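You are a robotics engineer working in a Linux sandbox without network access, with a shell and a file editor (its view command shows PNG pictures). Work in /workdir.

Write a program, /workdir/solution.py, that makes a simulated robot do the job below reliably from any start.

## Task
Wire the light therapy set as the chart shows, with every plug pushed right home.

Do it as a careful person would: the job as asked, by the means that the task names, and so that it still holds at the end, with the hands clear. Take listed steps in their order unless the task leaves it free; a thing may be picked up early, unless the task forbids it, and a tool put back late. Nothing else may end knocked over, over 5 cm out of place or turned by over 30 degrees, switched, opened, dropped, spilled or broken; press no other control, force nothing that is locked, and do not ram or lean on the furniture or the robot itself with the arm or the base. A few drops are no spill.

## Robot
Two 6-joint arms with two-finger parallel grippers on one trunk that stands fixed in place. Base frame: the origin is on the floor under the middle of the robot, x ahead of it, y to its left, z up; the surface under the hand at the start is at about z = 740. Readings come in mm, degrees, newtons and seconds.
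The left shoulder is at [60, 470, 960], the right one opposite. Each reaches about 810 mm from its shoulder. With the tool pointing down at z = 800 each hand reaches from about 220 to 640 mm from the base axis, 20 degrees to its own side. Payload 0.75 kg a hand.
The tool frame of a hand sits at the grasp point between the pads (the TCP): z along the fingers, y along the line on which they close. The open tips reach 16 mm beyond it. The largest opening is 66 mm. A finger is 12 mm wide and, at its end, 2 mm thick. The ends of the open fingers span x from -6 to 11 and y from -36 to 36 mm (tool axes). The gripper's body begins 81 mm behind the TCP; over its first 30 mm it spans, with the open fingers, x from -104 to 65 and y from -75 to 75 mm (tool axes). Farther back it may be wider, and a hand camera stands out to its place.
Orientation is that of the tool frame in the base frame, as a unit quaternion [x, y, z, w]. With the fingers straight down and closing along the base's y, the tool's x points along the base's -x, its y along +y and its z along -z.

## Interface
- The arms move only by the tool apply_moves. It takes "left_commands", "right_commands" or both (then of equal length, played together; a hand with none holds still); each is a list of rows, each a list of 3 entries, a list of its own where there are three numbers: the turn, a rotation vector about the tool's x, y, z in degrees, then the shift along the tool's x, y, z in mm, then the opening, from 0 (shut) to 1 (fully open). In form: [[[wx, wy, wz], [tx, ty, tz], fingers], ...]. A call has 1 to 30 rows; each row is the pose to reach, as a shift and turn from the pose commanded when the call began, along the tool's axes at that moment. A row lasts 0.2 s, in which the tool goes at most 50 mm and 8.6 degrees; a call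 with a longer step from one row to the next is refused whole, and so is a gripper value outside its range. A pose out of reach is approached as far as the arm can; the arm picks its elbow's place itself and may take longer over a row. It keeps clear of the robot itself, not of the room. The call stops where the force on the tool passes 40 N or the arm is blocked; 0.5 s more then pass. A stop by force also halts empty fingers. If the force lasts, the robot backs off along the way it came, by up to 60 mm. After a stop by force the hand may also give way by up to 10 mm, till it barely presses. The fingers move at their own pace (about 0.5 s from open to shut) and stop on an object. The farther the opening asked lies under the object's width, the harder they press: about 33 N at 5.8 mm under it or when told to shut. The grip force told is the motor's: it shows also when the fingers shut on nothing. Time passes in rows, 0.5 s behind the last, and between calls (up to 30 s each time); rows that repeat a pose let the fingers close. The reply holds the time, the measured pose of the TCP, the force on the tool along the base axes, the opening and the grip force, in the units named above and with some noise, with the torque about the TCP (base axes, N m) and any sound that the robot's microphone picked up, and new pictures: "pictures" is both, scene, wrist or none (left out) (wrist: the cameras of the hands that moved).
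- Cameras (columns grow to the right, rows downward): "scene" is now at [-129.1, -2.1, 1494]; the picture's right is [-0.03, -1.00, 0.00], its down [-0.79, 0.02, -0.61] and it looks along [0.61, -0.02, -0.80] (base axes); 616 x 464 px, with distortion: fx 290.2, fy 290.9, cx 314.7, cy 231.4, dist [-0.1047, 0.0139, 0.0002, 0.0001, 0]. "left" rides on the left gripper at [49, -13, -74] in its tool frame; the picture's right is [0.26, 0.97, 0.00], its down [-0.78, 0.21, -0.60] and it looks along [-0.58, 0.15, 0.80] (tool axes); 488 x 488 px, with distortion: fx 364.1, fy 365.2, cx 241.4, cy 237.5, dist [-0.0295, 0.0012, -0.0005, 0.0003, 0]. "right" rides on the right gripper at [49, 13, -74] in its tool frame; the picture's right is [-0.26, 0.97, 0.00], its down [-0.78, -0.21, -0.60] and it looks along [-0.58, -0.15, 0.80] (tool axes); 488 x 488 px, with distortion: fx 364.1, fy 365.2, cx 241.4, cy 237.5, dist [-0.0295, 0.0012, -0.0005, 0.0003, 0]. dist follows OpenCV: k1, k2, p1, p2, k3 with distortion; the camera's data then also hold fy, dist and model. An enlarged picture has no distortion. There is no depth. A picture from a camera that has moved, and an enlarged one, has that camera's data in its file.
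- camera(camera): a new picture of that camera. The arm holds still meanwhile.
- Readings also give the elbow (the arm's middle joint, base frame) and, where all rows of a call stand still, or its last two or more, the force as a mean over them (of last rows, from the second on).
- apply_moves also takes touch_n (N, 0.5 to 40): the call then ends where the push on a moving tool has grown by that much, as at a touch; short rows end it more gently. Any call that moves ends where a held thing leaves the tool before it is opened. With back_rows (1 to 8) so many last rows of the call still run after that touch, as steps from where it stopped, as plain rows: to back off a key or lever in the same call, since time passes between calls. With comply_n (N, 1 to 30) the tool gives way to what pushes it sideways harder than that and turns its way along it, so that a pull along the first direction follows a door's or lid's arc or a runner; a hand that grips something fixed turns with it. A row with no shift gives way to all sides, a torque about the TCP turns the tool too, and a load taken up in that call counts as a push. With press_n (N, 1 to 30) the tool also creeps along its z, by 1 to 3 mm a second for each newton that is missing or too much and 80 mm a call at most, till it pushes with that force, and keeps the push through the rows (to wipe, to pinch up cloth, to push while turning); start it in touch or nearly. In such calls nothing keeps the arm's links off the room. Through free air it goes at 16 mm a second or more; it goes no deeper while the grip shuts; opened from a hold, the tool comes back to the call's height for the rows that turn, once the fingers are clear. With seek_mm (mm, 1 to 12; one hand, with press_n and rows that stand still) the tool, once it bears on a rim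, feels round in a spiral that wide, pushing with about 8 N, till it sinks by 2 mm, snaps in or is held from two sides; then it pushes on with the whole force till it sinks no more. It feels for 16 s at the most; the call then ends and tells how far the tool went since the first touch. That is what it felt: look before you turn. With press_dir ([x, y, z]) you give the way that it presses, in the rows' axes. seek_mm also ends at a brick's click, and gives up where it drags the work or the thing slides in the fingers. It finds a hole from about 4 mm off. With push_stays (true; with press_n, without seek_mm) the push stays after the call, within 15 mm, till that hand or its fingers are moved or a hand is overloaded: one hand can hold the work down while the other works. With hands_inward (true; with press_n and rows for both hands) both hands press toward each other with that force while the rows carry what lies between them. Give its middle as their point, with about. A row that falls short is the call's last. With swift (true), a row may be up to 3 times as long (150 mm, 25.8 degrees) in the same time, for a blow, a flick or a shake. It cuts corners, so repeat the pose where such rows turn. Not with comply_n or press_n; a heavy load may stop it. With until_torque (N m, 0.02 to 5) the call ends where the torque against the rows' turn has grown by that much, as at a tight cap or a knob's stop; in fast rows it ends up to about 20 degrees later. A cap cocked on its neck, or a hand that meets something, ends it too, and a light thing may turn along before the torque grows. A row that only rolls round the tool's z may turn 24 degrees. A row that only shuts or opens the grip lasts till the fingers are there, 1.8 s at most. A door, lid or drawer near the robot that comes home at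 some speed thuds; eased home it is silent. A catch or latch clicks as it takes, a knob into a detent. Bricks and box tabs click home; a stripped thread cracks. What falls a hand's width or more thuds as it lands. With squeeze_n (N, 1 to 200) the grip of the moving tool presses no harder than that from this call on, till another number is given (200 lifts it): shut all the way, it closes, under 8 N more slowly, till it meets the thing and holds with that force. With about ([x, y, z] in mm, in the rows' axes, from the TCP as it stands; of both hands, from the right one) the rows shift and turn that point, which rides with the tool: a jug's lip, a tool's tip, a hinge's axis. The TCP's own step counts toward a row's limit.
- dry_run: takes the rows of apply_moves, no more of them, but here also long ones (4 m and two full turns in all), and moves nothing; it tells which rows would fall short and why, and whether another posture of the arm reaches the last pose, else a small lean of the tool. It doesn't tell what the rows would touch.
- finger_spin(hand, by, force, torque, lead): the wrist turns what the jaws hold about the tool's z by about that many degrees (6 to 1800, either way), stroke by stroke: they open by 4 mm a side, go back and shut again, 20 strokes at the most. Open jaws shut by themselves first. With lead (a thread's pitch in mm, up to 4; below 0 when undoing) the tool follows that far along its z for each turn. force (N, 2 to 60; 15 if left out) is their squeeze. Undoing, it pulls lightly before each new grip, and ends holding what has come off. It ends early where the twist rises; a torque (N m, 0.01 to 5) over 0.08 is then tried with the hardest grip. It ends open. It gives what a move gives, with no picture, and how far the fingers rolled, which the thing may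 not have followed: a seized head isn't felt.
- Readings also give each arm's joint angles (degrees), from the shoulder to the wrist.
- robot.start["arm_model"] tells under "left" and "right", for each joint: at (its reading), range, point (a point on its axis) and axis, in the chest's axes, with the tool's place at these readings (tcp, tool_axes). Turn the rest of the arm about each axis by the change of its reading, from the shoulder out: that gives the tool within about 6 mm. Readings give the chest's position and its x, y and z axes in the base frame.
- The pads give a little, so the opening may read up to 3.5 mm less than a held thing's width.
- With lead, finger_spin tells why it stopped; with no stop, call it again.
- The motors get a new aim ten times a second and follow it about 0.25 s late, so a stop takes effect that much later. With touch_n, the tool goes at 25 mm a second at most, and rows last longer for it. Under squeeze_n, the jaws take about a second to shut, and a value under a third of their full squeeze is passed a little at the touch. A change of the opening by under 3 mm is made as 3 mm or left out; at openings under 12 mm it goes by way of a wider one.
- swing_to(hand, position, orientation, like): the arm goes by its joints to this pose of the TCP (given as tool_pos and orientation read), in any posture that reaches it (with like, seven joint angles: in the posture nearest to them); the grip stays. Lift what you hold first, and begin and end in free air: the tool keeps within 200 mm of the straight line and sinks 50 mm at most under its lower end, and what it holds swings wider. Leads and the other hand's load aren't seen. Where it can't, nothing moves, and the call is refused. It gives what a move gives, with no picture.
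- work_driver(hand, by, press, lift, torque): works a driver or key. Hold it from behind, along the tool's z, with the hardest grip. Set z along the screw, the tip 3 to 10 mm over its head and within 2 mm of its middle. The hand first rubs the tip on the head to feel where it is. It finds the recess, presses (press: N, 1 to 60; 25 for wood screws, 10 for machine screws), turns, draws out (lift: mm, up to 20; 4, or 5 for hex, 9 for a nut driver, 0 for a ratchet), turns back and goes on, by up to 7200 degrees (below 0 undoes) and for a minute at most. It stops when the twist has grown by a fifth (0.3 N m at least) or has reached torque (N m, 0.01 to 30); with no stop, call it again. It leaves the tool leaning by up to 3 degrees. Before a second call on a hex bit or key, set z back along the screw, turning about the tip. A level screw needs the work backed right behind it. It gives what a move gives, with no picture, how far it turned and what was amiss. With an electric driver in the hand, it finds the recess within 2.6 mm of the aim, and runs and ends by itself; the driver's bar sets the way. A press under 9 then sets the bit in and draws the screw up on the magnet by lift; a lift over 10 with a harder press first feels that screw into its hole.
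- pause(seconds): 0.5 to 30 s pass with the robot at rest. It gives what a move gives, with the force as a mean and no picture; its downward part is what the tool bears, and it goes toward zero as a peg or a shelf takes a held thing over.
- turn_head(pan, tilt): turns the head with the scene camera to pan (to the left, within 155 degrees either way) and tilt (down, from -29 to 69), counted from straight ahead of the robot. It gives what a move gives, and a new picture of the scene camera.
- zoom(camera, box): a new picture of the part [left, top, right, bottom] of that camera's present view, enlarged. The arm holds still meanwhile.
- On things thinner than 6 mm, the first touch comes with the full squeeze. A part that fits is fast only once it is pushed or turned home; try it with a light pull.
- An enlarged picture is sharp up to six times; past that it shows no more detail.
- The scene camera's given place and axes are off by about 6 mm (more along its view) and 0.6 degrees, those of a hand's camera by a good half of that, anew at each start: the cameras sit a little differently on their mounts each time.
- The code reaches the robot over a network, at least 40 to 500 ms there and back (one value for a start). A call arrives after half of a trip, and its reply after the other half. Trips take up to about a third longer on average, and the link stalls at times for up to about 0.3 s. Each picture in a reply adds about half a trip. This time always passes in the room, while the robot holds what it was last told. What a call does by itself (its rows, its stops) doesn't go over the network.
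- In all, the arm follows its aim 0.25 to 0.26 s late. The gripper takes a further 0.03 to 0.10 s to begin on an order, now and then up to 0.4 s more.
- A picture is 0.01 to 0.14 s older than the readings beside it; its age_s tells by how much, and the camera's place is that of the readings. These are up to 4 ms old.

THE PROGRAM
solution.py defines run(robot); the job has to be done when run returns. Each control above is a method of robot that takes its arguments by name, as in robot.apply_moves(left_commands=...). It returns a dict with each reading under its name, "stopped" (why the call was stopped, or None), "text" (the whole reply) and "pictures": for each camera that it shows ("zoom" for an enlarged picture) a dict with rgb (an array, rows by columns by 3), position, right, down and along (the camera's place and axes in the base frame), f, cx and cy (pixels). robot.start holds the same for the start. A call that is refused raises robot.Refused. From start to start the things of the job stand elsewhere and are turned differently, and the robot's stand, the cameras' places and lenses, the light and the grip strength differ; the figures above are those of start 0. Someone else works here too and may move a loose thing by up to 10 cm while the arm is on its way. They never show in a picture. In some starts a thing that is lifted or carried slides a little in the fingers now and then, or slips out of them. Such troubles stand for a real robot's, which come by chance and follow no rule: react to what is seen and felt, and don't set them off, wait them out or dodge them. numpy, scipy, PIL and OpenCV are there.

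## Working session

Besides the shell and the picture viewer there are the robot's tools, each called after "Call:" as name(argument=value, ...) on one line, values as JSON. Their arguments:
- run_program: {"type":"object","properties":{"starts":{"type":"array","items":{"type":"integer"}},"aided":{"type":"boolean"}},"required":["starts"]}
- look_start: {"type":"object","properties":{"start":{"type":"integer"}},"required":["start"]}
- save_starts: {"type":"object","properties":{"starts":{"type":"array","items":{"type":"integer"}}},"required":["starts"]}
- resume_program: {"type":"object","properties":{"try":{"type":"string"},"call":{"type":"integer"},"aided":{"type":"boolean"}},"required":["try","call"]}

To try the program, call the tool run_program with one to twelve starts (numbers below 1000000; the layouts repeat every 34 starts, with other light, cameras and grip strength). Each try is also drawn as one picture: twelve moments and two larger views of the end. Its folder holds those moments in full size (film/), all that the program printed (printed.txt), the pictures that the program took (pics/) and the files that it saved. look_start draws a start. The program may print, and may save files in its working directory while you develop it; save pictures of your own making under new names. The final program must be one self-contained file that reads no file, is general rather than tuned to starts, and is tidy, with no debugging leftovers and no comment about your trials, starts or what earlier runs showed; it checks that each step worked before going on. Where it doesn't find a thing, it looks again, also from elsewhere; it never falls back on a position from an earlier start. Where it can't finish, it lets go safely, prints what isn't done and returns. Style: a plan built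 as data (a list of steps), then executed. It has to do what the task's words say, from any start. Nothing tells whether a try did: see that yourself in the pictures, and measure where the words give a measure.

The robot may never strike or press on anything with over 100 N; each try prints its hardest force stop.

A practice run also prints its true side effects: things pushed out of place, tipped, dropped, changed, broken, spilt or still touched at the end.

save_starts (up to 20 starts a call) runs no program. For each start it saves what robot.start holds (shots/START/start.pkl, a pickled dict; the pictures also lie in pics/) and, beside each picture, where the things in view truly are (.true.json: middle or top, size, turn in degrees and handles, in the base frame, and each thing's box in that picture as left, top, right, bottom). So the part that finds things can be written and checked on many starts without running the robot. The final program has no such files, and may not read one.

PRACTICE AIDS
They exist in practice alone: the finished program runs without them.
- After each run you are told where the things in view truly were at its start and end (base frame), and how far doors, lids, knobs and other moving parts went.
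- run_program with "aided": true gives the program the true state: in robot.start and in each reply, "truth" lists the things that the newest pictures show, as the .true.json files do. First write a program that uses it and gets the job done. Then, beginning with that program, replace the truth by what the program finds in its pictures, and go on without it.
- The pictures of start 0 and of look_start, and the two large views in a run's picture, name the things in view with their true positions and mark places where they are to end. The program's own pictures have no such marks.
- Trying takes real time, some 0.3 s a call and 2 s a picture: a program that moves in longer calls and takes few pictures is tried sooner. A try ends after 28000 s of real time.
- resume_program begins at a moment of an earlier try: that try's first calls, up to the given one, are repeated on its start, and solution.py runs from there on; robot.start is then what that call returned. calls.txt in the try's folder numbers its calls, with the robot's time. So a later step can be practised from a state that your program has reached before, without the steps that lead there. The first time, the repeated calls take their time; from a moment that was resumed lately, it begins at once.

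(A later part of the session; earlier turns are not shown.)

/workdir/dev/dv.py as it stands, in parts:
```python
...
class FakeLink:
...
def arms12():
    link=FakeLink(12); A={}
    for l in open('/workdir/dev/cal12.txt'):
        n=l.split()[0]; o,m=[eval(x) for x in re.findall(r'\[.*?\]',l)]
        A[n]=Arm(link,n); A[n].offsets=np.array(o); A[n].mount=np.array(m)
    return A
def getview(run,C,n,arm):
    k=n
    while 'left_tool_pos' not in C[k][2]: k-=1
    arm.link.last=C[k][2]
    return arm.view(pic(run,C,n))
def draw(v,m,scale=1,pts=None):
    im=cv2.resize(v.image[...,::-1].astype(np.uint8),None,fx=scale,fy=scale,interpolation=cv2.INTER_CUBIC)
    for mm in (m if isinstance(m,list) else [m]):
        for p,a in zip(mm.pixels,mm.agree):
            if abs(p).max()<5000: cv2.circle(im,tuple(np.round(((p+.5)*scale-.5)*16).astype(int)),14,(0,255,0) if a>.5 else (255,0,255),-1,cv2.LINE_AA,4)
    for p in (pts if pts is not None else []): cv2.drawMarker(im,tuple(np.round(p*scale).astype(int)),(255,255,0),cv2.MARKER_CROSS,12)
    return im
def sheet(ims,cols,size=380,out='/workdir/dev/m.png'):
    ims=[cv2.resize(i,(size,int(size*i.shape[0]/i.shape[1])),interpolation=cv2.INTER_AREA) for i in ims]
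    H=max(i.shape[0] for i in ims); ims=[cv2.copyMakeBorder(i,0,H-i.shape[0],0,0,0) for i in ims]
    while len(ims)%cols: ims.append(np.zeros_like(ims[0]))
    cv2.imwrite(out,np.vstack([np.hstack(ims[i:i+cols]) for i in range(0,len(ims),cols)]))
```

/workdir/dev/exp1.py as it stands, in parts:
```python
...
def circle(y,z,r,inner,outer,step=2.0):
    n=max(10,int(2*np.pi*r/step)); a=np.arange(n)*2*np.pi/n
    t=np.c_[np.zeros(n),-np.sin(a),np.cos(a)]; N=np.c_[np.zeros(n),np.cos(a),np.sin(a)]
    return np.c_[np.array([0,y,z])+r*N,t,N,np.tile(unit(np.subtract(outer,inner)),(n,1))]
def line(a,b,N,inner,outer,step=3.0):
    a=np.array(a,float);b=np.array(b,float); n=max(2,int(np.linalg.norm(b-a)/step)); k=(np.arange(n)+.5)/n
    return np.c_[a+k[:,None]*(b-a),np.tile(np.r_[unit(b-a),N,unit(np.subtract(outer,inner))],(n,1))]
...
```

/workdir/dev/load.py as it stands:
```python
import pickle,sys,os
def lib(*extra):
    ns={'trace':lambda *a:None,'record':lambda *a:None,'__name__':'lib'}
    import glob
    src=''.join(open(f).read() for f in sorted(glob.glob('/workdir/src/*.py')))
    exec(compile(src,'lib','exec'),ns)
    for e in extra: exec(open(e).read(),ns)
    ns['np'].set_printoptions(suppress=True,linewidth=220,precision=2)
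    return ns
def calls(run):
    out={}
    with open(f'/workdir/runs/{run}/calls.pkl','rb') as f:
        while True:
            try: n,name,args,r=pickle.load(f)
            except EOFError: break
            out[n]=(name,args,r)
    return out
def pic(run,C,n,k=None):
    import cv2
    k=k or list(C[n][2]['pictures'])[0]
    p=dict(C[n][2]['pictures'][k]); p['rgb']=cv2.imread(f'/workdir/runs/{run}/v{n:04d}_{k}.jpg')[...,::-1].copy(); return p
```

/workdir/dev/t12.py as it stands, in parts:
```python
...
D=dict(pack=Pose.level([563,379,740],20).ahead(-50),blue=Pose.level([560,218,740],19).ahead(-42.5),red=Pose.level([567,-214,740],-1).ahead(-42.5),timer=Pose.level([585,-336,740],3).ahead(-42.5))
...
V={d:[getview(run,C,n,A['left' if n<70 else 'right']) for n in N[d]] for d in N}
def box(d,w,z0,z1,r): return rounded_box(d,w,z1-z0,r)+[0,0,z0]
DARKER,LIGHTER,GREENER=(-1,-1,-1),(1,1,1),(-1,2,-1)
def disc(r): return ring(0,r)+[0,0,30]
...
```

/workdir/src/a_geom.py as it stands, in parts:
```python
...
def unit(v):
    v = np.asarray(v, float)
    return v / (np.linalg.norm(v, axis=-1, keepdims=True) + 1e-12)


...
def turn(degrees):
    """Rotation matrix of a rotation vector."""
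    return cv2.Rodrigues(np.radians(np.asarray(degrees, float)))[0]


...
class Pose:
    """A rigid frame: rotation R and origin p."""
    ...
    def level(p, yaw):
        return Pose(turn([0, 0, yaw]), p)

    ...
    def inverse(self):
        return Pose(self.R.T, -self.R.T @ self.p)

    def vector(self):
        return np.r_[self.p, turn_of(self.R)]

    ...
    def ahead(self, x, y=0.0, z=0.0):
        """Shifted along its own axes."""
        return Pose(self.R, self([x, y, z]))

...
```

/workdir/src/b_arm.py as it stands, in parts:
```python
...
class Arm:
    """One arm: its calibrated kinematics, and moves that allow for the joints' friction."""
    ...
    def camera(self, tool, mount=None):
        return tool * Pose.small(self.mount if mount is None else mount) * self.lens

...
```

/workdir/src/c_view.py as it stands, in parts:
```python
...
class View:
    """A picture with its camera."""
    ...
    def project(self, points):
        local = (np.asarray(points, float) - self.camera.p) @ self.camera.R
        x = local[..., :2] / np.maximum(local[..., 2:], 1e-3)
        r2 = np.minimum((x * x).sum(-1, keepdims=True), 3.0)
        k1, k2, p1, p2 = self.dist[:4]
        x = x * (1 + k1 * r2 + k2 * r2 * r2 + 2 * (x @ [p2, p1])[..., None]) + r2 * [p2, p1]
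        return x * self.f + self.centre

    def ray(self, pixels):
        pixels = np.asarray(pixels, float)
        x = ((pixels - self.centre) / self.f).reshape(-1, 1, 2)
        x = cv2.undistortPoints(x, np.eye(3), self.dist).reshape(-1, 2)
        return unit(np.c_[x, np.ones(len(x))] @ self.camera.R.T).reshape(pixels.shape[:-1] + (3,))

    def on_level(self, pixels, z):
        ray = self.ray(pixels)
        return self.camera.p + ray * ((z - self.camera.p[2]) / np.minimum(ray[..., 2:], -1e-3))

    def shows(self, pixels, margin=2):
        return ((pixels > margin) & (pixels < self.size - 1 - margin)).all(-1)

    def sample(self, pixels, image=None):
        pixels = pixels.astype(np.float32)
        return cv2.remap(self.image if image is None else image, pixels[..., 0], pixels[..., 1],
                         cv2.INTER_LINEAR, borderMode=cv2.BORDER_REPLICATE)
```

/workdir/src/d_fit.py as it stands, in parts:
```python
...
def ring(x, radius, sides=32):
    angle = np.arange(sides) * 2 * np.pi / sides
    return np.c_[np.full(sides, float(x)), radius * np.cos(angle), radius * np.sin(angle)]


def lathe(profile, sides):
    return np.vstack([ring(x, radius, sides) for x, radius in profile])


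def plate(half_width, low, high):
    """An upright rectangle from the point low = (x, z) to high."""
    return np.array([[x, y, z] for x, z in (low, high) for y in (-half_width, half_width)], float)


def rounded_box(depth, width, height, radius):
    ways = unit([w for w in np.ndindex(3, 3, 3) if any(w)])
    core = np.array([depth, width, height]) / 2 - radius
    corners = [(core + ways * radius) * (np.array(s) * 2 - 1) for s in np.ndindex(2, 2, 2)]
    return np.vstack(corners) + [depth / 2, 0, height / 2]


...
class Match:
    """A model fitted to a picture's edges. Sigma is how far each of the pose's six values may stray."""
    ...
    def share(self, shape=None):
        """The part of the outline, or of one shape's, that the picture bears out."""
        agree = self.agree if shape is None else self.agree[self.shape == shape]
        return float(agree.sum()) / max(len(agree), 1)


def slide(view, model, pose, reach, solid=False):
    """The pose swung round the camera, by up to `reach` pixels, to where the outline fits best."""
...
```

View /workdir/dev/m.png

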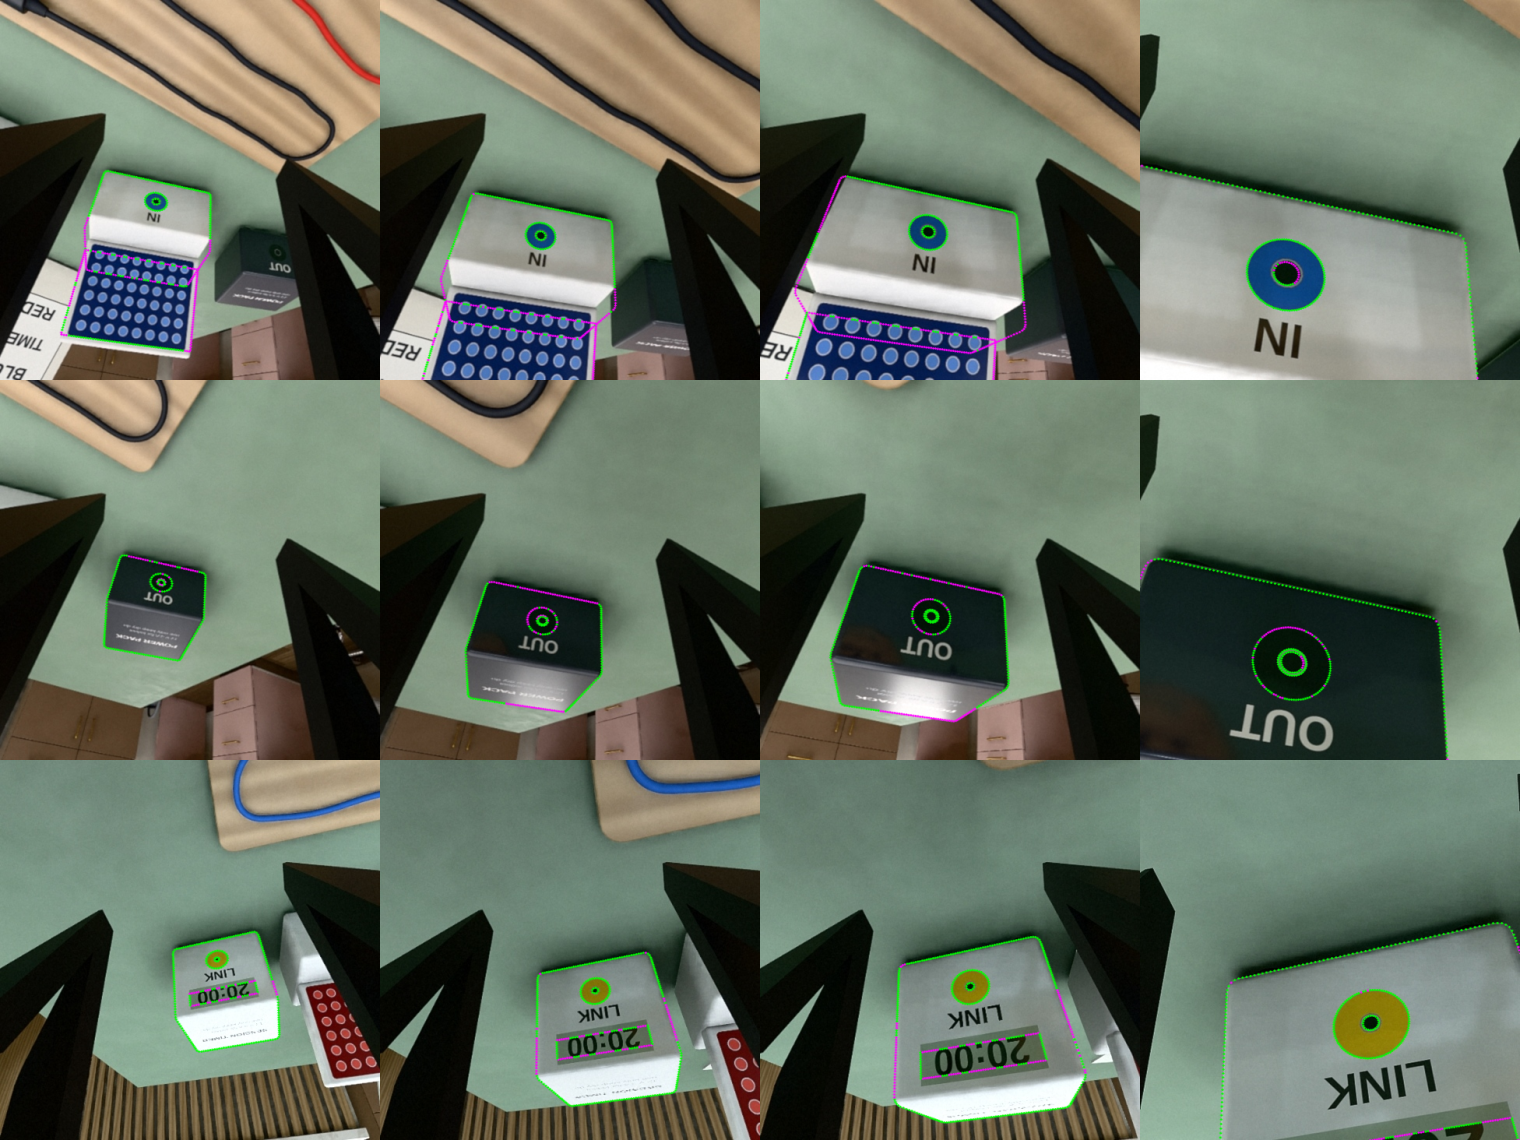

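```bash
cd /workdir/dev && cat > t13.py <<'E'
exec(open('t12.py').read().split('ims=[]')[0].replace("print([","([").split('MOD=')[0])
def base(d):
    return dict(blue=[(disc(10.6),(1,.6,0)),(box(85,110,3,60,4.5),DARKER)],red=[(disc(10.6),(0,1,1)),(box(85,110,3,60,4.5),DARKER)],timer=[(disc(10.6),(0,0,1)),(box(85,90,3,85,4.5),DARKER)],pack=[(disc(3.9),DARKER),(disc(3.1),LIGHTER),(box(100,90,3,62,4.5),LIGHTER)])[d]
T={d:[Match(v,base(d),slide(v,base(d),D[d],20),[5,5,2,.5,.5,3]).pose for v in V[d]] for d in N}
# LED board corners by triangulation
def corners(v,c):
    im=v.image; r,g,b=im[...,0],im[...,1],im[...,2]
    m=((b-r)/(b+20)>.3) if c=='blue' else ((r-np.maximum(g,b))/(r+20)>.35)
    m=cv2.morphologyEx(m.astype(np.uint8),cv2.MORPH_CLOSE,np.ones((5,5)))
    cs=max(cv2.findContours(m,cv2.RETR_EXTERNAL,cv2.CHAIN_APPROX_NONE)[0],key=cv2.contourArea)
    return cv2.approxPolyDP(cv2.convexHull(cs),8,True)[:,0].astype(float)
v=V['blue'][0]; u=corners(v,'blue'); print(u)
sv=View(pic(run,C,7)); c=Pose.level([530,0,740],0)
for hw in (48,49,50):
    o=T['blue'][0].inverse()(v.camera.p); rays=v.ray(u)@T['blue'][0].R
    print(hw,[ (o+r*((np.sign((o+r*250)[1])*hw-o[1])/r[1])).round(1).tolist() for r in rays])
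def f(p): return base('blue')+[(plate(p[0],p[1:3],p[3:5]),(1,.6,0))]
ms=Match(sv,f([49,39,67,58,139]),slide(sv,f([49,39,67,58,139]),D['blue'],20),[9,9,2,.5,.5,3]); 
ims=[]
for d,k in (('timer',2),('timer',3),('pack',3),('blue',3)):
    v=V[d][k]; s=4 if k==2 else 14; h=190/s; z0=50 if k==2 else 30
    ys,zs=np.meshgrid(np.arange(h,-h,-1/s),np.arange(z0+h,z0-h,-1/s))
    im=np.clip(v.sample(v.project(T[d][k](np.dstack([0*ys,ys,zs]))))[...,::-1]*(2 if d=='pack' else 1),0,255).astype(np.uint8).copy()
    if k==2:
        for z in (57,77): cv2.line(im,(0,int((z0+h-z)*s)),(380,int((z0+h-z)*s)),(255,0,255))
    else:
        for r in (2,3,4,10.6): cv2.circle(im,(190,190),int(r*s),(255,0,255),1)
    ims.append(im)
p=[49,39,67,58,139]
for v,t in ((V['blue'][0],T['blue'][0]),(V['red'][0],T['red'][0]),(V['red'][1],T['red'][1])):
    m=Match(v,f(p),t,[.01]*6,(2,)); ims.append(draw(v,m))
ims.append(draw(sv,ms,2)[120:620,0:500])
sheet(ims,4)
E
python3 t13.py
```

```text
[[119. 315.]
 [247. 338.]
 [235. 448.]
 [ 88. 428.]]
48 [[33.1, -48.0, 69.4], [36.5, 48.0, 67.8], [52.5, 48.0, 140.1], [50.3, -48.0, 140.3]]
49 [[40.5, -49.0, 65.8], [40.5, 49.0, 65.8], [56.9, 49.0, 139.2], [58.1, -49.0, 138.8]]
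50 [[47.8, -50.0, 62.1], [44.6, 50.0, 63.7], [61.2, 50.0, 138.4], [66.0, -50.0, 137.3]]
```

View /workdir/dev/m.png

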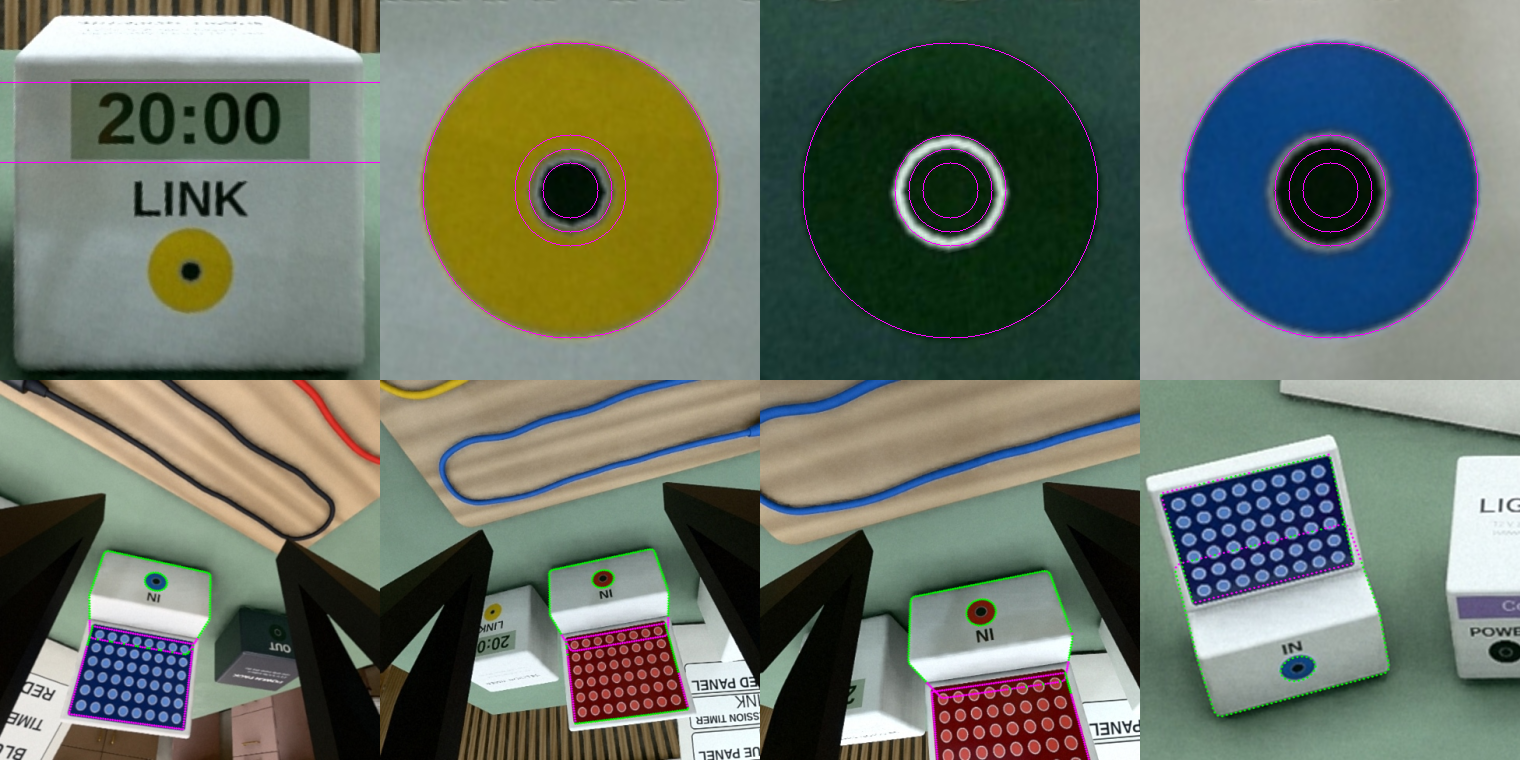

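```bash
cd /workdir/dev && ls ../shots/3 ../shots/3/pics && python3 - <<'E'
from dv import *
import json
rows={}
for s in range(34):
    st=pickle.load(open(f'../shots/{s}/start.pkl','rb'))
    v=View(st['pictures']['scene'])
    T=json.load(open([f'../shots/{s}/pics/'+f for f in os.listdir(f'../shots/{s}/pics') if 'scene.true' in f][0]))
    T=T if isinstance(T,list) else T.get('things',T)
    if s==0: print(T[0])
    def patch(P): return np.median(v.sample(v.project(np.array(P))[None]).reshape(-1,3),0)
    g=np.array([[x,y,740] for x in range(250,500,10) for y in list(range(-560,-440,10))+list(range(440,560,10))])
    rows.setdefault('table',[]).append(patch(g))
    for t in T:
        c=np.array(t['centre'] if 'centre' in t else t['middle'])
        if t['name']=='lead board': rows.setdefault('wood',[]).append(patch([c+[x,y,5] for x in range(-60,61,10) for y in range(-250,250,20)]))
        if 'plug' in t['name']:
            col=t['name'].split()[0]; u=np.round(v.project(c)).astype(int); w=v.image[u[1]-5:u[1]+6,u[0]-8:u[0]+9].reshape(-1,3)
            k=dict(black=(-1,-1,-1),red=(1,-1,0),blue=(-1,0,1),yellow=(0,1,-1))[col]
            rows.setdefault(col,[]).append(w[np.argsort(-(w@k))[:12]].mean(0))
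for k,a in rows.items():
    a=np.array(a); r,g,b=a.T
    f=dict(lum=a.mean(1),red=(r-np.maximum(g,b))/(r+20),blue=(b-r)/(b+20),yel=(np.minimum(r,g)-b)/(r+20),green=(g-(r+b)/2)/(g+20),rb=r/b)
    print(k,len(a),np.median(a,0),{n:np.percentile(x,[0,10,50,90,100]).round(2).tolist() for n,x in f.items() if n in ('lum',k[:3],k[:4],k) or k in('table','wood')})
E
```

```text
../shots/3:
pics
start.pkl

../shots/3/pics:
000_left.json
000_left.png
000_left.true.json
000_right.json
000_right.png
000_right.true.json
000_scene.json
000_scene.png
000_scene.true.json
{'name': 'red lead', 'centre': [311.0, 186.0, 752.0], 'corners': [[297.0, 285.0, 751.0], [292.0, 74.0, 756.0], [334.0, 75.0, 756.0], [324.0, 284.0, 751.0]], 'top_z': 756.0, 'box': [217, 256, 289, 275]}
table 34 [155.89 181.32 159.75] {'lum': [146.78, 152.76, 164.85, 179.73, 197.75], 'red': [-0.19, -0.17, -0.15, -0.11, -0.1], 'blue': [-0.09, -0.05, 0.01, 0.05, 0.06], 'yel': [-0.06, -0.05, -0.01, 0.05, 0.08], 'green': [0.11, 0.11, 0.12, 0.13, 0.14], 'rb': [0.94, 0.94, 0.99, 1.06, 1.1]}
red 68 [218.    80.42  74.38] {'lum': [105.81, 116.84, 124.85, 137.81, 150.39], 'red': [0.25, 0.56, 0.58, 0.6, 0.64]}
yellow 68 [232.92 195.38  76.71] {'lum': [149.03, 153.32, 168.82, 180.38, 188.28], 'yel': [0.41, 0.43, 0.47, 0.51, 0.58]}
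black 68 [36.62 30.92 25.46] {'lum': [11.64, 18.94, 31.43, 44.23, 58.22]}
blue 68 [ 87.   129.29 218.  ] {'lum': [126.94, 133.38, 144.46, 158.09, 163.19], 'blue': [0.46, 0.51, 0.55, 0.58, 0.6]}
wood 34 [206.26 182.52 150.09] {'lum': [159.81, 167.26, 179.66, 192.26, 210.77], 'red': [0.09, 0.09, 0.12, 0.15, 0.16], 'blue': [-0.52, -0.45, -0.36, -0.31, -0.3], 'yel': [0.13, 0.13, 0.15, 0.17, 0.19], 'green': [-0.0, 0.01, 0.02, 0.03, 0.03], 'rb': [1.34, 1.36, 1.41, 1.52, 1.6]}
```

```bash
cd /workdir && python3 - <<'E'
s=open('src/d_fit.py').read()
s=s.replace('''def rounded_box(depth, width, height, radius):
    ways = unit([w for w in np.ndindex(3, 3, 3) if any(w)])
    core = np.array([depth, width, height]) / 2 - radius
    corners = [(core + ways * radius) * (np.array(s) * 2 - 1) for s in np.ndindex(2, 2, 2)]
    return np.vstack(corners) + [depth / 2, 0, height / 2]
''','''def casing(depth, width, height, feet=3.0, radius=4.5):
    """A box with rounded edges, from the foot of its front face's middle."""
    ways = unit([w for w in np.ndindex(3, 3, 3) if any(w)])
    core = np.array([depth, width, height - feet]) / 2 - radius
    corners = [(core + ways * radius) * (np.array(s) * 2 - 1) for s in np.ndindex(2, 2, 2)]
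    return np.vstack(corners) + [depth / 2, 0, (height + feet) / 2]
''')
open('src/d_fit.py','w').write(s)
E
cat > src/e_things.py <<'E'

# ---------------------------------------------------------------- the things on the table

TABLE, BOARD_TOP = 740.0, 749.0
SOCKET_HEIGHT, DISC_RADIUS, PLUG_RADIUS = 30.0, 10.6, 7.5
PIN_LENGTH = {"black": 10.0, "blue": 30.0, "yellow": 14.0, "red": 30.0}
HOLE_RADIUS = {"black": 3.15, "blue": 3.6, "yellow": 2.15, "red": 3.6}
LIGHTER, DARKER = (1, 1, 1), (-1, -1, -1)
TO_WHITE = {"black": LIGHTER, "blue": (1, 0.6, 0), "yellow": (0, 0, 1), "red": (0, 1, 1), "purple": (1, 1.3, 0.4)}
TO_PLAIN = {"black": LIGHTER, "blue": (1, 0, -1), "yellow": (0, -1, 1), "red": (-1, 1, 0)}


def tint(image, colour):
    """How surely (0 to 1) each pixel has this colour."""
    r, g, b = np.moveaxis(image, -1, 0)
    amount, low, high = {
        "red": lambda: ((r - np.maximum(g, b)) / (r + 20), 0.28, 0.45),
        "blue": lambda: ((b - r) / (b + 20), 0.2, 0.4),
        "yellow": lambda: ((np.minimum(r, g) - b) / (r + 20), 0.27, 0.4),
        "purple": lambda: ((np.minimum(r + 10, b - 15) - g) / (b + 20), 0.05, 0.12),
        "black": lambda: (-(r + g + b) / 3, -115, -75),
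    }[colour]()
    return np.clip((amount - low) / (high - low), 0, 1).astype(np.float32)


def plug_model(colour):
    """Body and sleeve of a plug; its frame is at the body's front, with x along the pin."""
    return [(lathe([(0, 6.5), (-1, PLUG_RADIUS), (-27, PLUG_RADIUS), (-28, 6.7)], 16), TO_PLAIN[colour]),
            (lathe([(-28, 4.5), (-38, 3.0)], 24), TO_PLAIN[colour])]


def socket_model(colour):
    """The printed disc, the hole, and the bright rim round it."""
    return [(ring(0, DISC_RADIUS), TO_WHITE[colour]), (ring(0, HOLE_RADIUS[colour]), LIGHTER),
            (ring(0, HOLE_RADIUS[colour] + 0.8), np.negative(TO_WHITE[colour]))]


class Device:
    """A box with sockets; its frame is at the foot of its front face's middle, with x into it.
    The beacon is a colour and a point by which it is first picked out."""

    def __init__(self, name, size, sockets, marks, beacon, shade=DARKER, board=None):
        self.name, self.size, self.sockets, self.beacon = name, size, sockets, beacon
        self.blocks = [(0, size[0], size[1] / 2, size[2])] + ([board] if board else [])
        self.model = [(casing(*size), shade)] + marks
        for colour in sockets:
            self.model += [(points + self.place(colour), change) for points, change in socket_model(colour)]
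        self.pose = None

    def place(self, colour):
        return np.array([0, self.sockets[colour], SOCKET_HEIGHT])

    def socket(self, colour):
        return self.pose.ahead(*self.place(colour))

    def clearance(self, points):
        x, y, z = self.pose.inverse()(points).T
        return np.min([np.max([front - x, x - back, abs(y) - half, z - top], axis=0)
                       for front, back, half, top in self.blocks], axis=0)


def light_panel(colour):
    diodes = plate(49, (39.5, 65.5), (57.5, 139))
    return Device(f"{colour} panel", (85, 110, 60), {colour: 0}, [(diodes, TO_WHITE[colour])],
                  (colour, diodes.mean(0)), board=(38, 70, 55, 146))


def therapy_set():
    band, display = plate(104.3, (0, 60.2), (0, 79.3)), plate(29.7, (0, 57.8), (0, 77.7))
    devices = [Device("controller", (120, 220, 85), {"black": 78, "blue": 26, "yellow": -26, "red": -78},
                      [(band, TO_WHITE["purple"])], ("purple", band.mean(0))),
               light_panel("blue"), light_panel("red"),
               Device("timer", (85, 90, 85), {"yellow": 0}, [(display, LIGHTER)], ("yellow", [0, 0, SOCKET_HEIGHT])),
               Device("power pack", (100, 90, 62), {"black": 0}, [], ("black", [45, 0, 40]), shade=LIGHTER)]
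    return {device.name: device for device in devices}


def on_table(points):
    x, y = points[..., 0], points[..., 1]
    return (x > 225) & (x < 760) & (abs(y) < 640)


def find_device(views, device, others):
    """The best fit of a device round the patches of its beacon's colour, or None."""
    colour, point = device.beacon
    found = []
    for view in views:
        mask = cv2.morphologyEx((tint(view.image, colour) > 0.5).astype(np.uint8), cv2.MORPH_CLOSE, np.ones((3, 3)))
        size = 13 if colour == "black" else 4
        mask = cv2.morphologyEx(mask, cv2.MORPH_OPEN, np.ones((size, size)))
        _, _, stats, middles = cv2.connectedComponentsWithStats(mask)
        spots = view.on_level(middles[1:], TABLE + point[2]) if len(middles) > 1 else np.zeros((0, 3))
        spots = spots[np.argsort(-stats[1:, cv2.CC_STAT_AREA])]
        spots = [p for p in spots if on_table(p) and all(other.clearance([p])[0] > 10 for other in others)]
        for spot in spots[:6]:
            for yaw in range(-48, 49, 16):
                pose = slide(view, device.model, Pose.level(spot, yaw).ahead(*np.negative(point)), 12)
                found.append((Match(view, device.model, settle_on_table(view, pose), ON_TABLE, (8, 5, 3)), view))
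    matches = [Match(view, device.model, match.pose, ON_TABLE, (3, 2, 2)) for match, view in
               sorted(found, key=lambda pair: -pair[0].share())[:4]]
    return max(matches, key=lambda match: match.share(), default=None)


ON_TABLE = (15, 15, 0.01, 0.01, 0.01, 10)


def settle_on_table(view, pose):
    """The level pose on the table that looks the same from this camera."""
    return Pose.level(view.on_level(view.project(pose.p), TABLE), pose.yaw)


def plug_pattern(yaw, cell):
    """Weights that pick out a plug's body and sleeve, with nothing of its colour beside or before it."""
    steps = np.arange(-20, 21) * cell
    x, y = np.moveaxis(np.dstack(np.meshgrid(steps, steps, indexing="ij")) @ turn([0, 0, yaw])[:2, :2], -1, 0)
    x, y = x - 14, abs(y)
    zones = [((x > -27) & (x < -1) & (y < 6), 0.75), ((x > -42) & (x < -30) & (y < 2.2), 0.25),
             ((x > -27) & (x < -1) & (y > 10.5) & (y < 15), -0.7), ((x > 4) & (x < 11) & (y < 7), -0.3),
             ((x > -42) & (x < -34) & (y > 6) & (y < 11), -0.2)]
    return sum(zone * weight / zone.sum() for zone, weight in zones).astype(np.float32)


def spot_plugs(view, colour, middle, extent, cell=1.5):
    """Rough poses of the plugs of one colour that lie about the middle, likeliest first."""
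    level = BOARD_TOP + PLUG_RADIUS
    xs, ys = (np.arange(m - e, m + e, cell) for m, e in zip(middle[:2], extent))
    grid = np.dstack([*np.meshgrid(xs, ys, indexing="ij"), np.full((len(xs), len(ys)), level)])
    pixels = view.project(grid)
    chart = view.sample(pixels, tint(view.image, colour)) * view.shows(pixels)
    yaws = np.arange(0, 360, 10)
    scores = np.array([cv2.filter2D(chart, -1, plug_pattern(yaw, cell)) for yaw in yaws])
    best, poses = scores.max(0) * on_table(grid), []
    while best.max() > 0.5 and len(poses) < 8:
        i, j = np.unravel_index(best.argmax(), best.shape)
        poses.append((float(best[i, j]), Pose.level(grid[i, j], yaws[scores[:, i, j].argmax()]).ahead(14)))
        cv2.circle(best, (int(j), int(i)), int(16 / cell), 0, -1)
    return poses

E
cd dev && cat > t14.py <<'E'
from dv import *
import time
run='012_start12'; C=calls(run)
V=[View(pic(run,C,n)) for n in (4,5)]
S=therapy_set(); done=[]; ms=[]
for d in S.values():
    t=time.time(); m=find_device(V,d,done); d.pose=m.pose; done.append(d); ms.append(m)
    print(d.name,m.pose.ahead(d.size[0]/2).p,round(m.pose.yaw,1),round(m.share(),2),round(time.time()-t,1))
for c in PIN_LENGTH:
    for v in V+[View(pic(run,C,6))]:
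        t=time.time(); P=spot_plugs(v,c,[450,0],[240,600])
        print(c,[(round(s,2),p.p[:2].round().tolist(),round(p.yaw)) for s,p in P],round(time.time()-t,1))
E
python3 t14.py
```

```text
controller [586.02   5.93 740.  ] 1.1 0.64 1.6
blue panel [549.52 221.64 740.  ] 20.1 0.64 1.6
red panel [ 566.22 -207.7   740.  ] -0.7 0.71 2.0
timer [ 587.53 -329.1   740.  ] 3.9 0.77 1.2
power pack [550.48 382.79 740.  ] 23.3 0.5 0.3
black [(0.81, [513.0, -58.0], -90), (0.8, [414.0, 38.0], -90), (0.79, [510.0, 106.0], 90), (0.78, [513.0, 158.0], -70), (0.77, [481.0, 247.0], 110), (0.77, [372.0, 37.0], -90), (0.72, [445.0, 544.0], -150), (0.68, [229.0, -47.0], -80)] 0.4
black [(0.84, [510.0, 62.0], 90), (0.84, [510.0, -156.0], 90), (0.79, [513.0, -96.0], -90), (0.78, [226.0, 50.0], 90), (0.75, [530.0, -362.0], -90), (0.75, [525.0, -274.0], 170), (0.73, [510.0, -251.0], -90), (0.72, [236.0, -572.0], -90)] 0.3
black [(0.81, [284.0, 71.0], 90), (0.79, [370.0, 37.0], -90), (0.79, [412.0, 38.0], -90), (0.78, [510.0, 108.0], 90), (0.78, [510.0, -154.0], 90), (0.77, [410.0, -86.0], -90), (0.76, [515.0, 155.0], -70), (0.75, [513.0, -98.0], -90)] 0.3
blue [(0.57, [530.0, 199.0], -60), (0.56, [538.0, 19.0], -90), (0.51, [610.0, 196.0], -170)] 0.3
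blue [(0.99, [418.0, -52.0], 90), (0.98, [376.0, -54.0], 90), (0.69, [422.0, -95.0], -80), (0.69, [384.0, -96.0], -70), (0.55, [538.0, 19.0], -90), (0.51, [378.0, -38.0], 90)] 0.3
blue [(1.0, [418.0, -52.0], 90), (1.0, [378.0, -54.0], 90), (0.71, [425.0, -94.0], -70), (0.69, [384.0, -96.0], -70), (0.58, [530.0, 199.0], -60), (0.52, [420.0, -251.0], -90), (0.52, [375.0, -244.0], -90)] 0.3
yellow [(0.53, [546.0, -33.0], -60)] 0.3
yellow [(0.96, [292.0, -56.0], 90), (0.95, [334.0, -56.0], 90), (0.69, [341.0, -99.0], -70), (0.67, [299.0, -99.0], -70), (0.62, [227.0, -479.0], -100), (0.61, [565.0, -351.0], -60), (0.58, [333.0, -42.0], 90), (0.56, [291.0, -42.0], 90)] 0.3
yellow [(0.93, [292.0, -55.0], 90), (0.93, [334.0, -56.0], 90), (0.7, [299.0, -97.0], -70), (0.69, [341.0, -99.0], -70), (0.56, [292.0, -222.0], -90), (0.56, [228.0, -212.0], -90), (0.56, [333.0, -42.0], 90), (0.55, [336.0, -236.0], -90)] 0.3
red [(0.99, [332.0, 38.0], -90), (0.99, [290.0, 37.0], -90), (0.68, [335.0, 81.0], 80), (0.68, [293.0, 80.0], 80), (0.55, [328.0, 270.0], 90), (0.51, [330.0, 24.0], -90), (0.51, [316.0, 285.0], 110)] 0.3
red [(0.63, [332.0, 32.0], -90), (0.62, [290.0, 31.0], -90), (0.53, [544.0, -224.0], -60)] 0.3
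red [(1.0, [290.0, 36.0], -90), (0.99, [332.0, 37.0], -90), (0.71, [293.0, 78.0], 80), (0.69, [338.0, 79.0], 70), (0.58, [328.0, 269.0], 90), (0.56, [279.0, 257.0], 90), (0.51, [334.0, 220.0], -80), (0.5, [274.0, 242.0], 100)] 0.4
```

```bash
cd /workdir/dev && cat > t15.py <<'E'
from dv import *
A=arms12()
def finger(w,s):
    P=[]
    for z,x0,x1,t in ((16,-6,6,2.5),(-10,-9,13,9),(-45,-14,24,18)):
        P+=[[x,s*(w/2+y),z] for x in (x0,x1) for y in (0,t)]
    return np.array(P,float)
ims=[]
for run,n,name,w in (('012_start12',29,'left',66),('011_start12',12,'left',34),('011_start12',73,'left',13.5),('011_start12',84,'left',13.5),('012_start12',96,'right',66),('011_start12',29,'left',13.5)):
    C=calls(run); v=getview(run,C,n,A[name]); im=np.clip(255*(v.image[...,::-1]/255)**.5,0,255).astype(np.uint8).copy()
    for s in (1,-1):
        u=v.project(v.tool(finger(w,s))); h=cv2.convexHull(u.astype(np.int32)); cv2.polylines(im,[h],True,(255,0,255),1)
        for p in u: cv2.circle(im,tuple(p.astype(int)),2,(0,255,255),-1)
    ims.append(im)
sheet(ims,3,488)
E
python3 t15.py
```

```text
(no output)
```

View /workdir/dev/m.png

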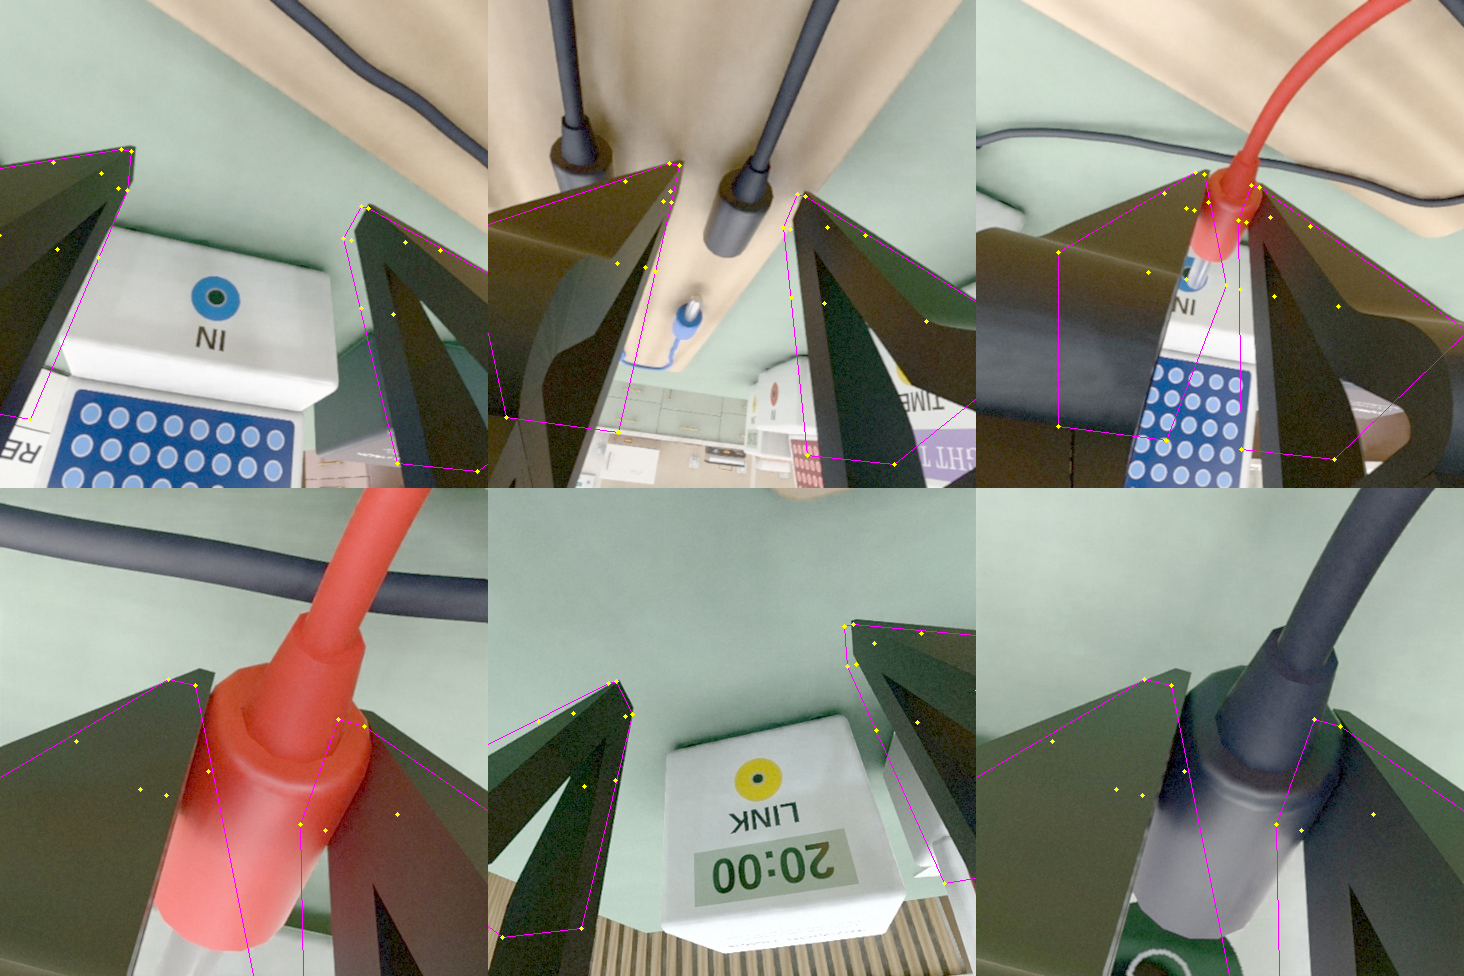

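```bash
cd /workdir/dev && cat > t16.py <<'E'
from dv import *
A=arms12()
def fingers(p,w):
    a0,a1,e,t0,b0,b1,e2,t1,z0=p
    return [(np.array([[x,s*(w/2+y),z] for z,xs,ys in ((z0,(a0,a1),(e,t0)),(-30,(b0,b1),(e2,t1))) for x in xs for y in ys],float),LIGHTER) for s in (1,-1)]
V=[]
for s in range(0,34,3):
    link=FakeLink(s)
    for n in ('left','right'):
        a=Arm(link,n); V.append((a.view(link.last['pictures'][n]),66))
nstart=len(V)
for run,n,name,w in (('011_start12',12,'left',34),('011_start12',67,'left',34.6),('011_start12',73,'left',15),('011_start12',18,'left',15),('011_start12',111,'left',32),('011_start12',113,'left',32),('012_start12',29,'left',66),('012_start12',37,'left',66),('012_start12',96,'right',66),('012_start12',119,'right',66)):
    V.append((getview(run,calls(run),n,A[name]),w))
p=np.array([-6,6,0,2.5,-10,11,0,17,16.])
SG=[3,3,3,.4,.4,.4]
def ms(p): return [Match(v,fingers(p,w),v.tool,SG,(14,8,4,2)) for v,w in V]
M=ms(p)
def score(p):
    m=[Match(v,fingers(p,w),mm.pose,SG,(4,2),prior=v.tool) for (v,w),mm in zip(V,M)]
    d=np.array([(v.tool.inverse()*x.pose).vector() for (v,w),x in zip(V,m)])
    return np.mean([x.agree.sum()*(3 if i>=nstart else 1) for i,x in enumerate(m)])-np.sum((d[:nstart].mean(0)/[1,1,1,.2,.2,.2])**2)*1.,m
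s,_=score(p)
for st in (2,1,.5,.25):
  for it in range(3):
    ch=False
    for j in range(8):
        if j<4 and st>1: continue
        for sg in (1,-1):
            q=p.copy(); q[j]+=sg*st; t,m=score(q)
            if t>s: p,s,ch,M=q,t,True,m; break
    if not ch: break
  print(p,s)
M=ms(p); d=np.array([(v.tool.inverse()*x.pose).vector() for (v,w),x in zip(V,M)])
print(d[:nstart].mean(0),d[:nstart].std(0)); print(d[nstart:]); print(d[8:10], A['left'].mount,A['right'].mount)
sheet([draw(V[k][0],M[k]) for k in (0,1,nstart,nstart+2,nstart+4,nstart+8)],3,488)
E
time python3 t16.py
```

```text
[ -6.    6.    0.    2.5 -10.   15.    0.   23.   16. ] 236.74271924679587
[ -5.    6.    0.    1.5 -10.   15.    0.   23.   16. ] 242.21662747875993
[ -4.    6.5  -0.5   0.5 -11.   15.    0.5  22.5  16. ] 258.63998478418347
[ -3.75   6.5   -0.75   0.75 -11.25  15.     0.5   22.75  16.  ] 263.897487210705
[ 2.05  0.44 -0.63 -0.03 -0.06  0.04] [1.98 2.47 2.37 0.19 0.09 0.34]
[[ 3.8   0.   -5.79  0.13  0.09 -0.24]
 [ 3.35  0.29 -4.61  0.08  0.12 -0.16]
 [ 1.16  1.23 -0.09  0.17  0.12 -0.09]
 [ 1.05  1.27  0.16  0.14  0.12 -0.11]
 [ 2.94  0.35 -3.7   0.11  0.17 -0.23]
 [ 2.92  0.48 -3.73 -0.07  0.27 -0.11]
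 [ 2.58  0.36 -3.   -0.36 -0.09 -0.28]
 [ 2.57  0.36 -2.97 -0.37 -0.1  -0.27]
 [ 1.56  2.21 -2.24  0.46 -0.08 -0.38]
 [ 1.17  2.42 -1.07  0.4  -0.09 -0.28]]
[[ 0.41  2.24 -2.36 -0.32 -0.11 -0.23]
 [ 1.65  2.07  0.9   0.13 -0.05 -0.26]] [ 2.16 -1.83 -0.6   0.09  0.06  0.02] [-0.23  0.27 -2.75  0.57  0.03  0.04]
real	0m18.599s
user	0m18.566s
sys	0m0.176s
```

View /workdir/dev/m.png

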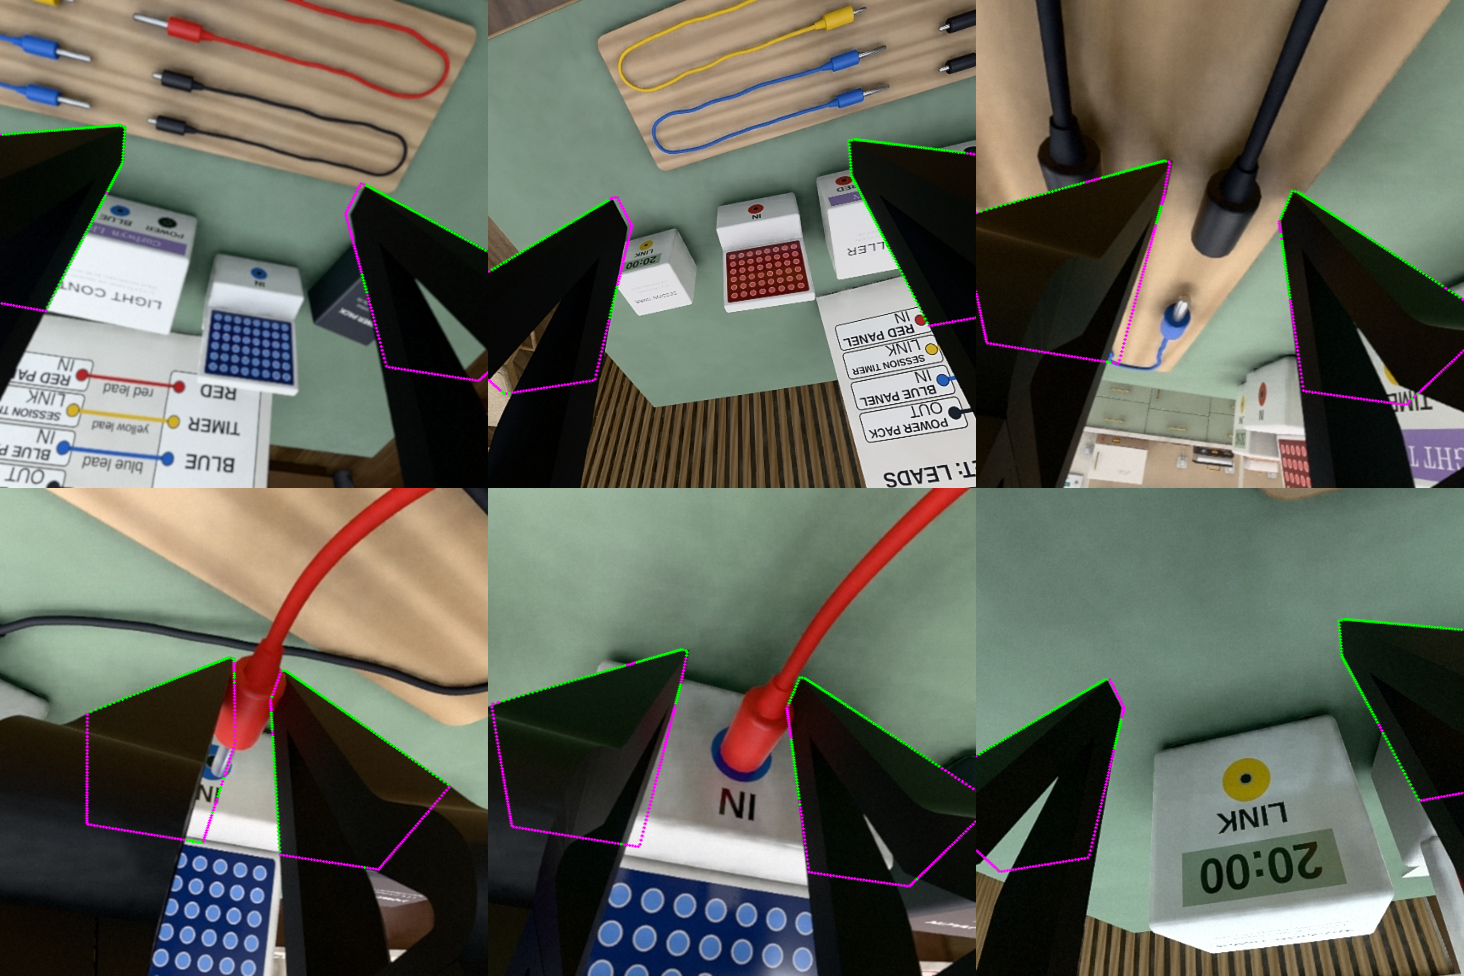

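```bash
cd /workdir/dev && cat > t16.py <<'E'
from dv import *
A=arms12()
def fingers(p,w):
    return [(np.array([[x,s*(w/2+y),z] for x,y,z in [(-6,0,16),(6,0,16),(-6,2,16),(6,2,16),(p[0],p[1],-55),(p[2],p[3],-55),(p[4],p[5],-55),(p[6],p[7],-55)]],float),LIGHTER) for s in (1,-1)]
V=[]
for run,n,name,w in (('011_start12',12,'left',34),('011_start12',73,'left',15),('011_start12',18,'left',15),('011_start12',111,'left',32),('012_start12',29,'left',66),('012_start12',96,'right',66)):
    V.append((getview(run,calls(run),n,A[name]),w))
p=np.array([-14,1,15,3,-14,30,18,33.])
def score(p):
    m=[Match(v,fingers(p,w),v.tool,[1.5,1.5,1,.2,.2,.2],(10,5,3)) for v,w in V]
    return sum(x.agree.sum() for x in m),m
s,M=score(p)
for st in (4,2,1,.5):
  for it in range(4):
    ch=False
    for j in range(8):
        for sg in (1,-1):
            q=p.copy(); q[j]+=sg*st; t,m=score(q)
            if t>s: p,s,ch,M=q,t,True,m; break
    if not ch: break
  print(p,s)
print(np.array([(v.tool.inverse()*x.pose).vector() for (v,w),x in zip(V,M)]))
sheet([draw(V[k][0],M[k]) for k in range(6)],6,250)
E
time python3 t16.py
```

```text
[-14.   1.  23.  -1.  -2.  22.  22.  29.] 1058.4799836114748
[-14.   1.  21.  -1.  -2.  18.  22.  29.] 1063.689759257632
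[-13.   1.  20.  -2.  -1.  18.  22.  30.] 1099.2044623273873
[-13.   1.  20.  -2.  -1.  18.  22.  30.] 1099.2044623273873
[[ 1.67  0.75 -0.62 -0.24  0.1  -0.07]
 [ 0.72  1.29  0.8  -0.35  0.02  0.05]
 [ 0.42  1.43  1.5  -0.36  0.02  0.09]
 [ 1.21  1.01  0.44 -0.17  0.07  0.01]
 [ 2.    0.33 -1.71 -0.14  0.03 -0.2 ]
 [ 0.89  2.39 -0.56  0.11  0.11 -0.31]]
real	0m9.356s
user	0m9.366s
sys	0m0.077s
```

View /workdir/dev/m.png

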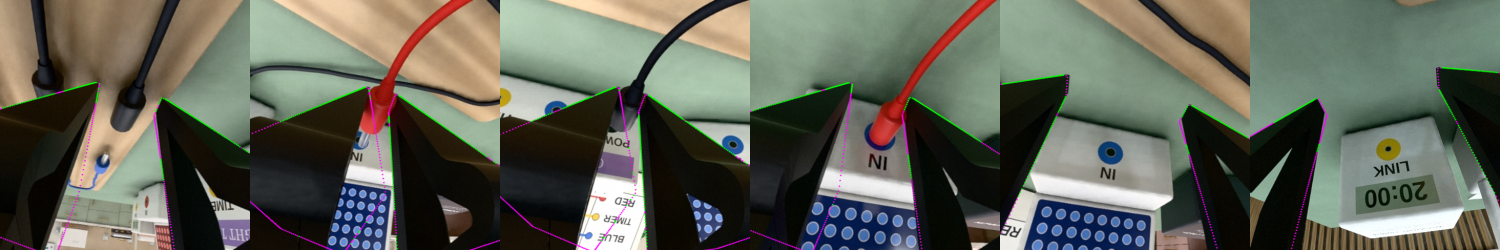

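```bash
cd /workdir/dev && sed -i 's/^p=np.array.*/p=np.array([-13,1,20,7,-5,20,22,30.])/; s/for st in (4,2,1,.5)/for st in (1,.5)/' t16.py && python3 t16.py
```

```text
[-13.   1.  20.   7.  -6.  20.  22.  30.] 1066.8661396678604
[-14.    1.   20.    7.   -5.   21.   21.5  30.5] 1096.2072794729727
[[ 1.68  1.03 -0.34 -0.18 -0.01  0.12]
 [ 1.11  1.26  0.03 -0.26 -0.09  0.09]
 [ 1.14  1.23 -0.04 -0.24 -0.07  0.07]
 [ 1.5   0.9  -0.09 -0.1  -0.   -0.01]
 [ 2.12  0.27 -1.84 -0.09  0.01 -0.22]
 [ 1.07  2.46 -0.92  0.22  0.06 -0.28]]
```

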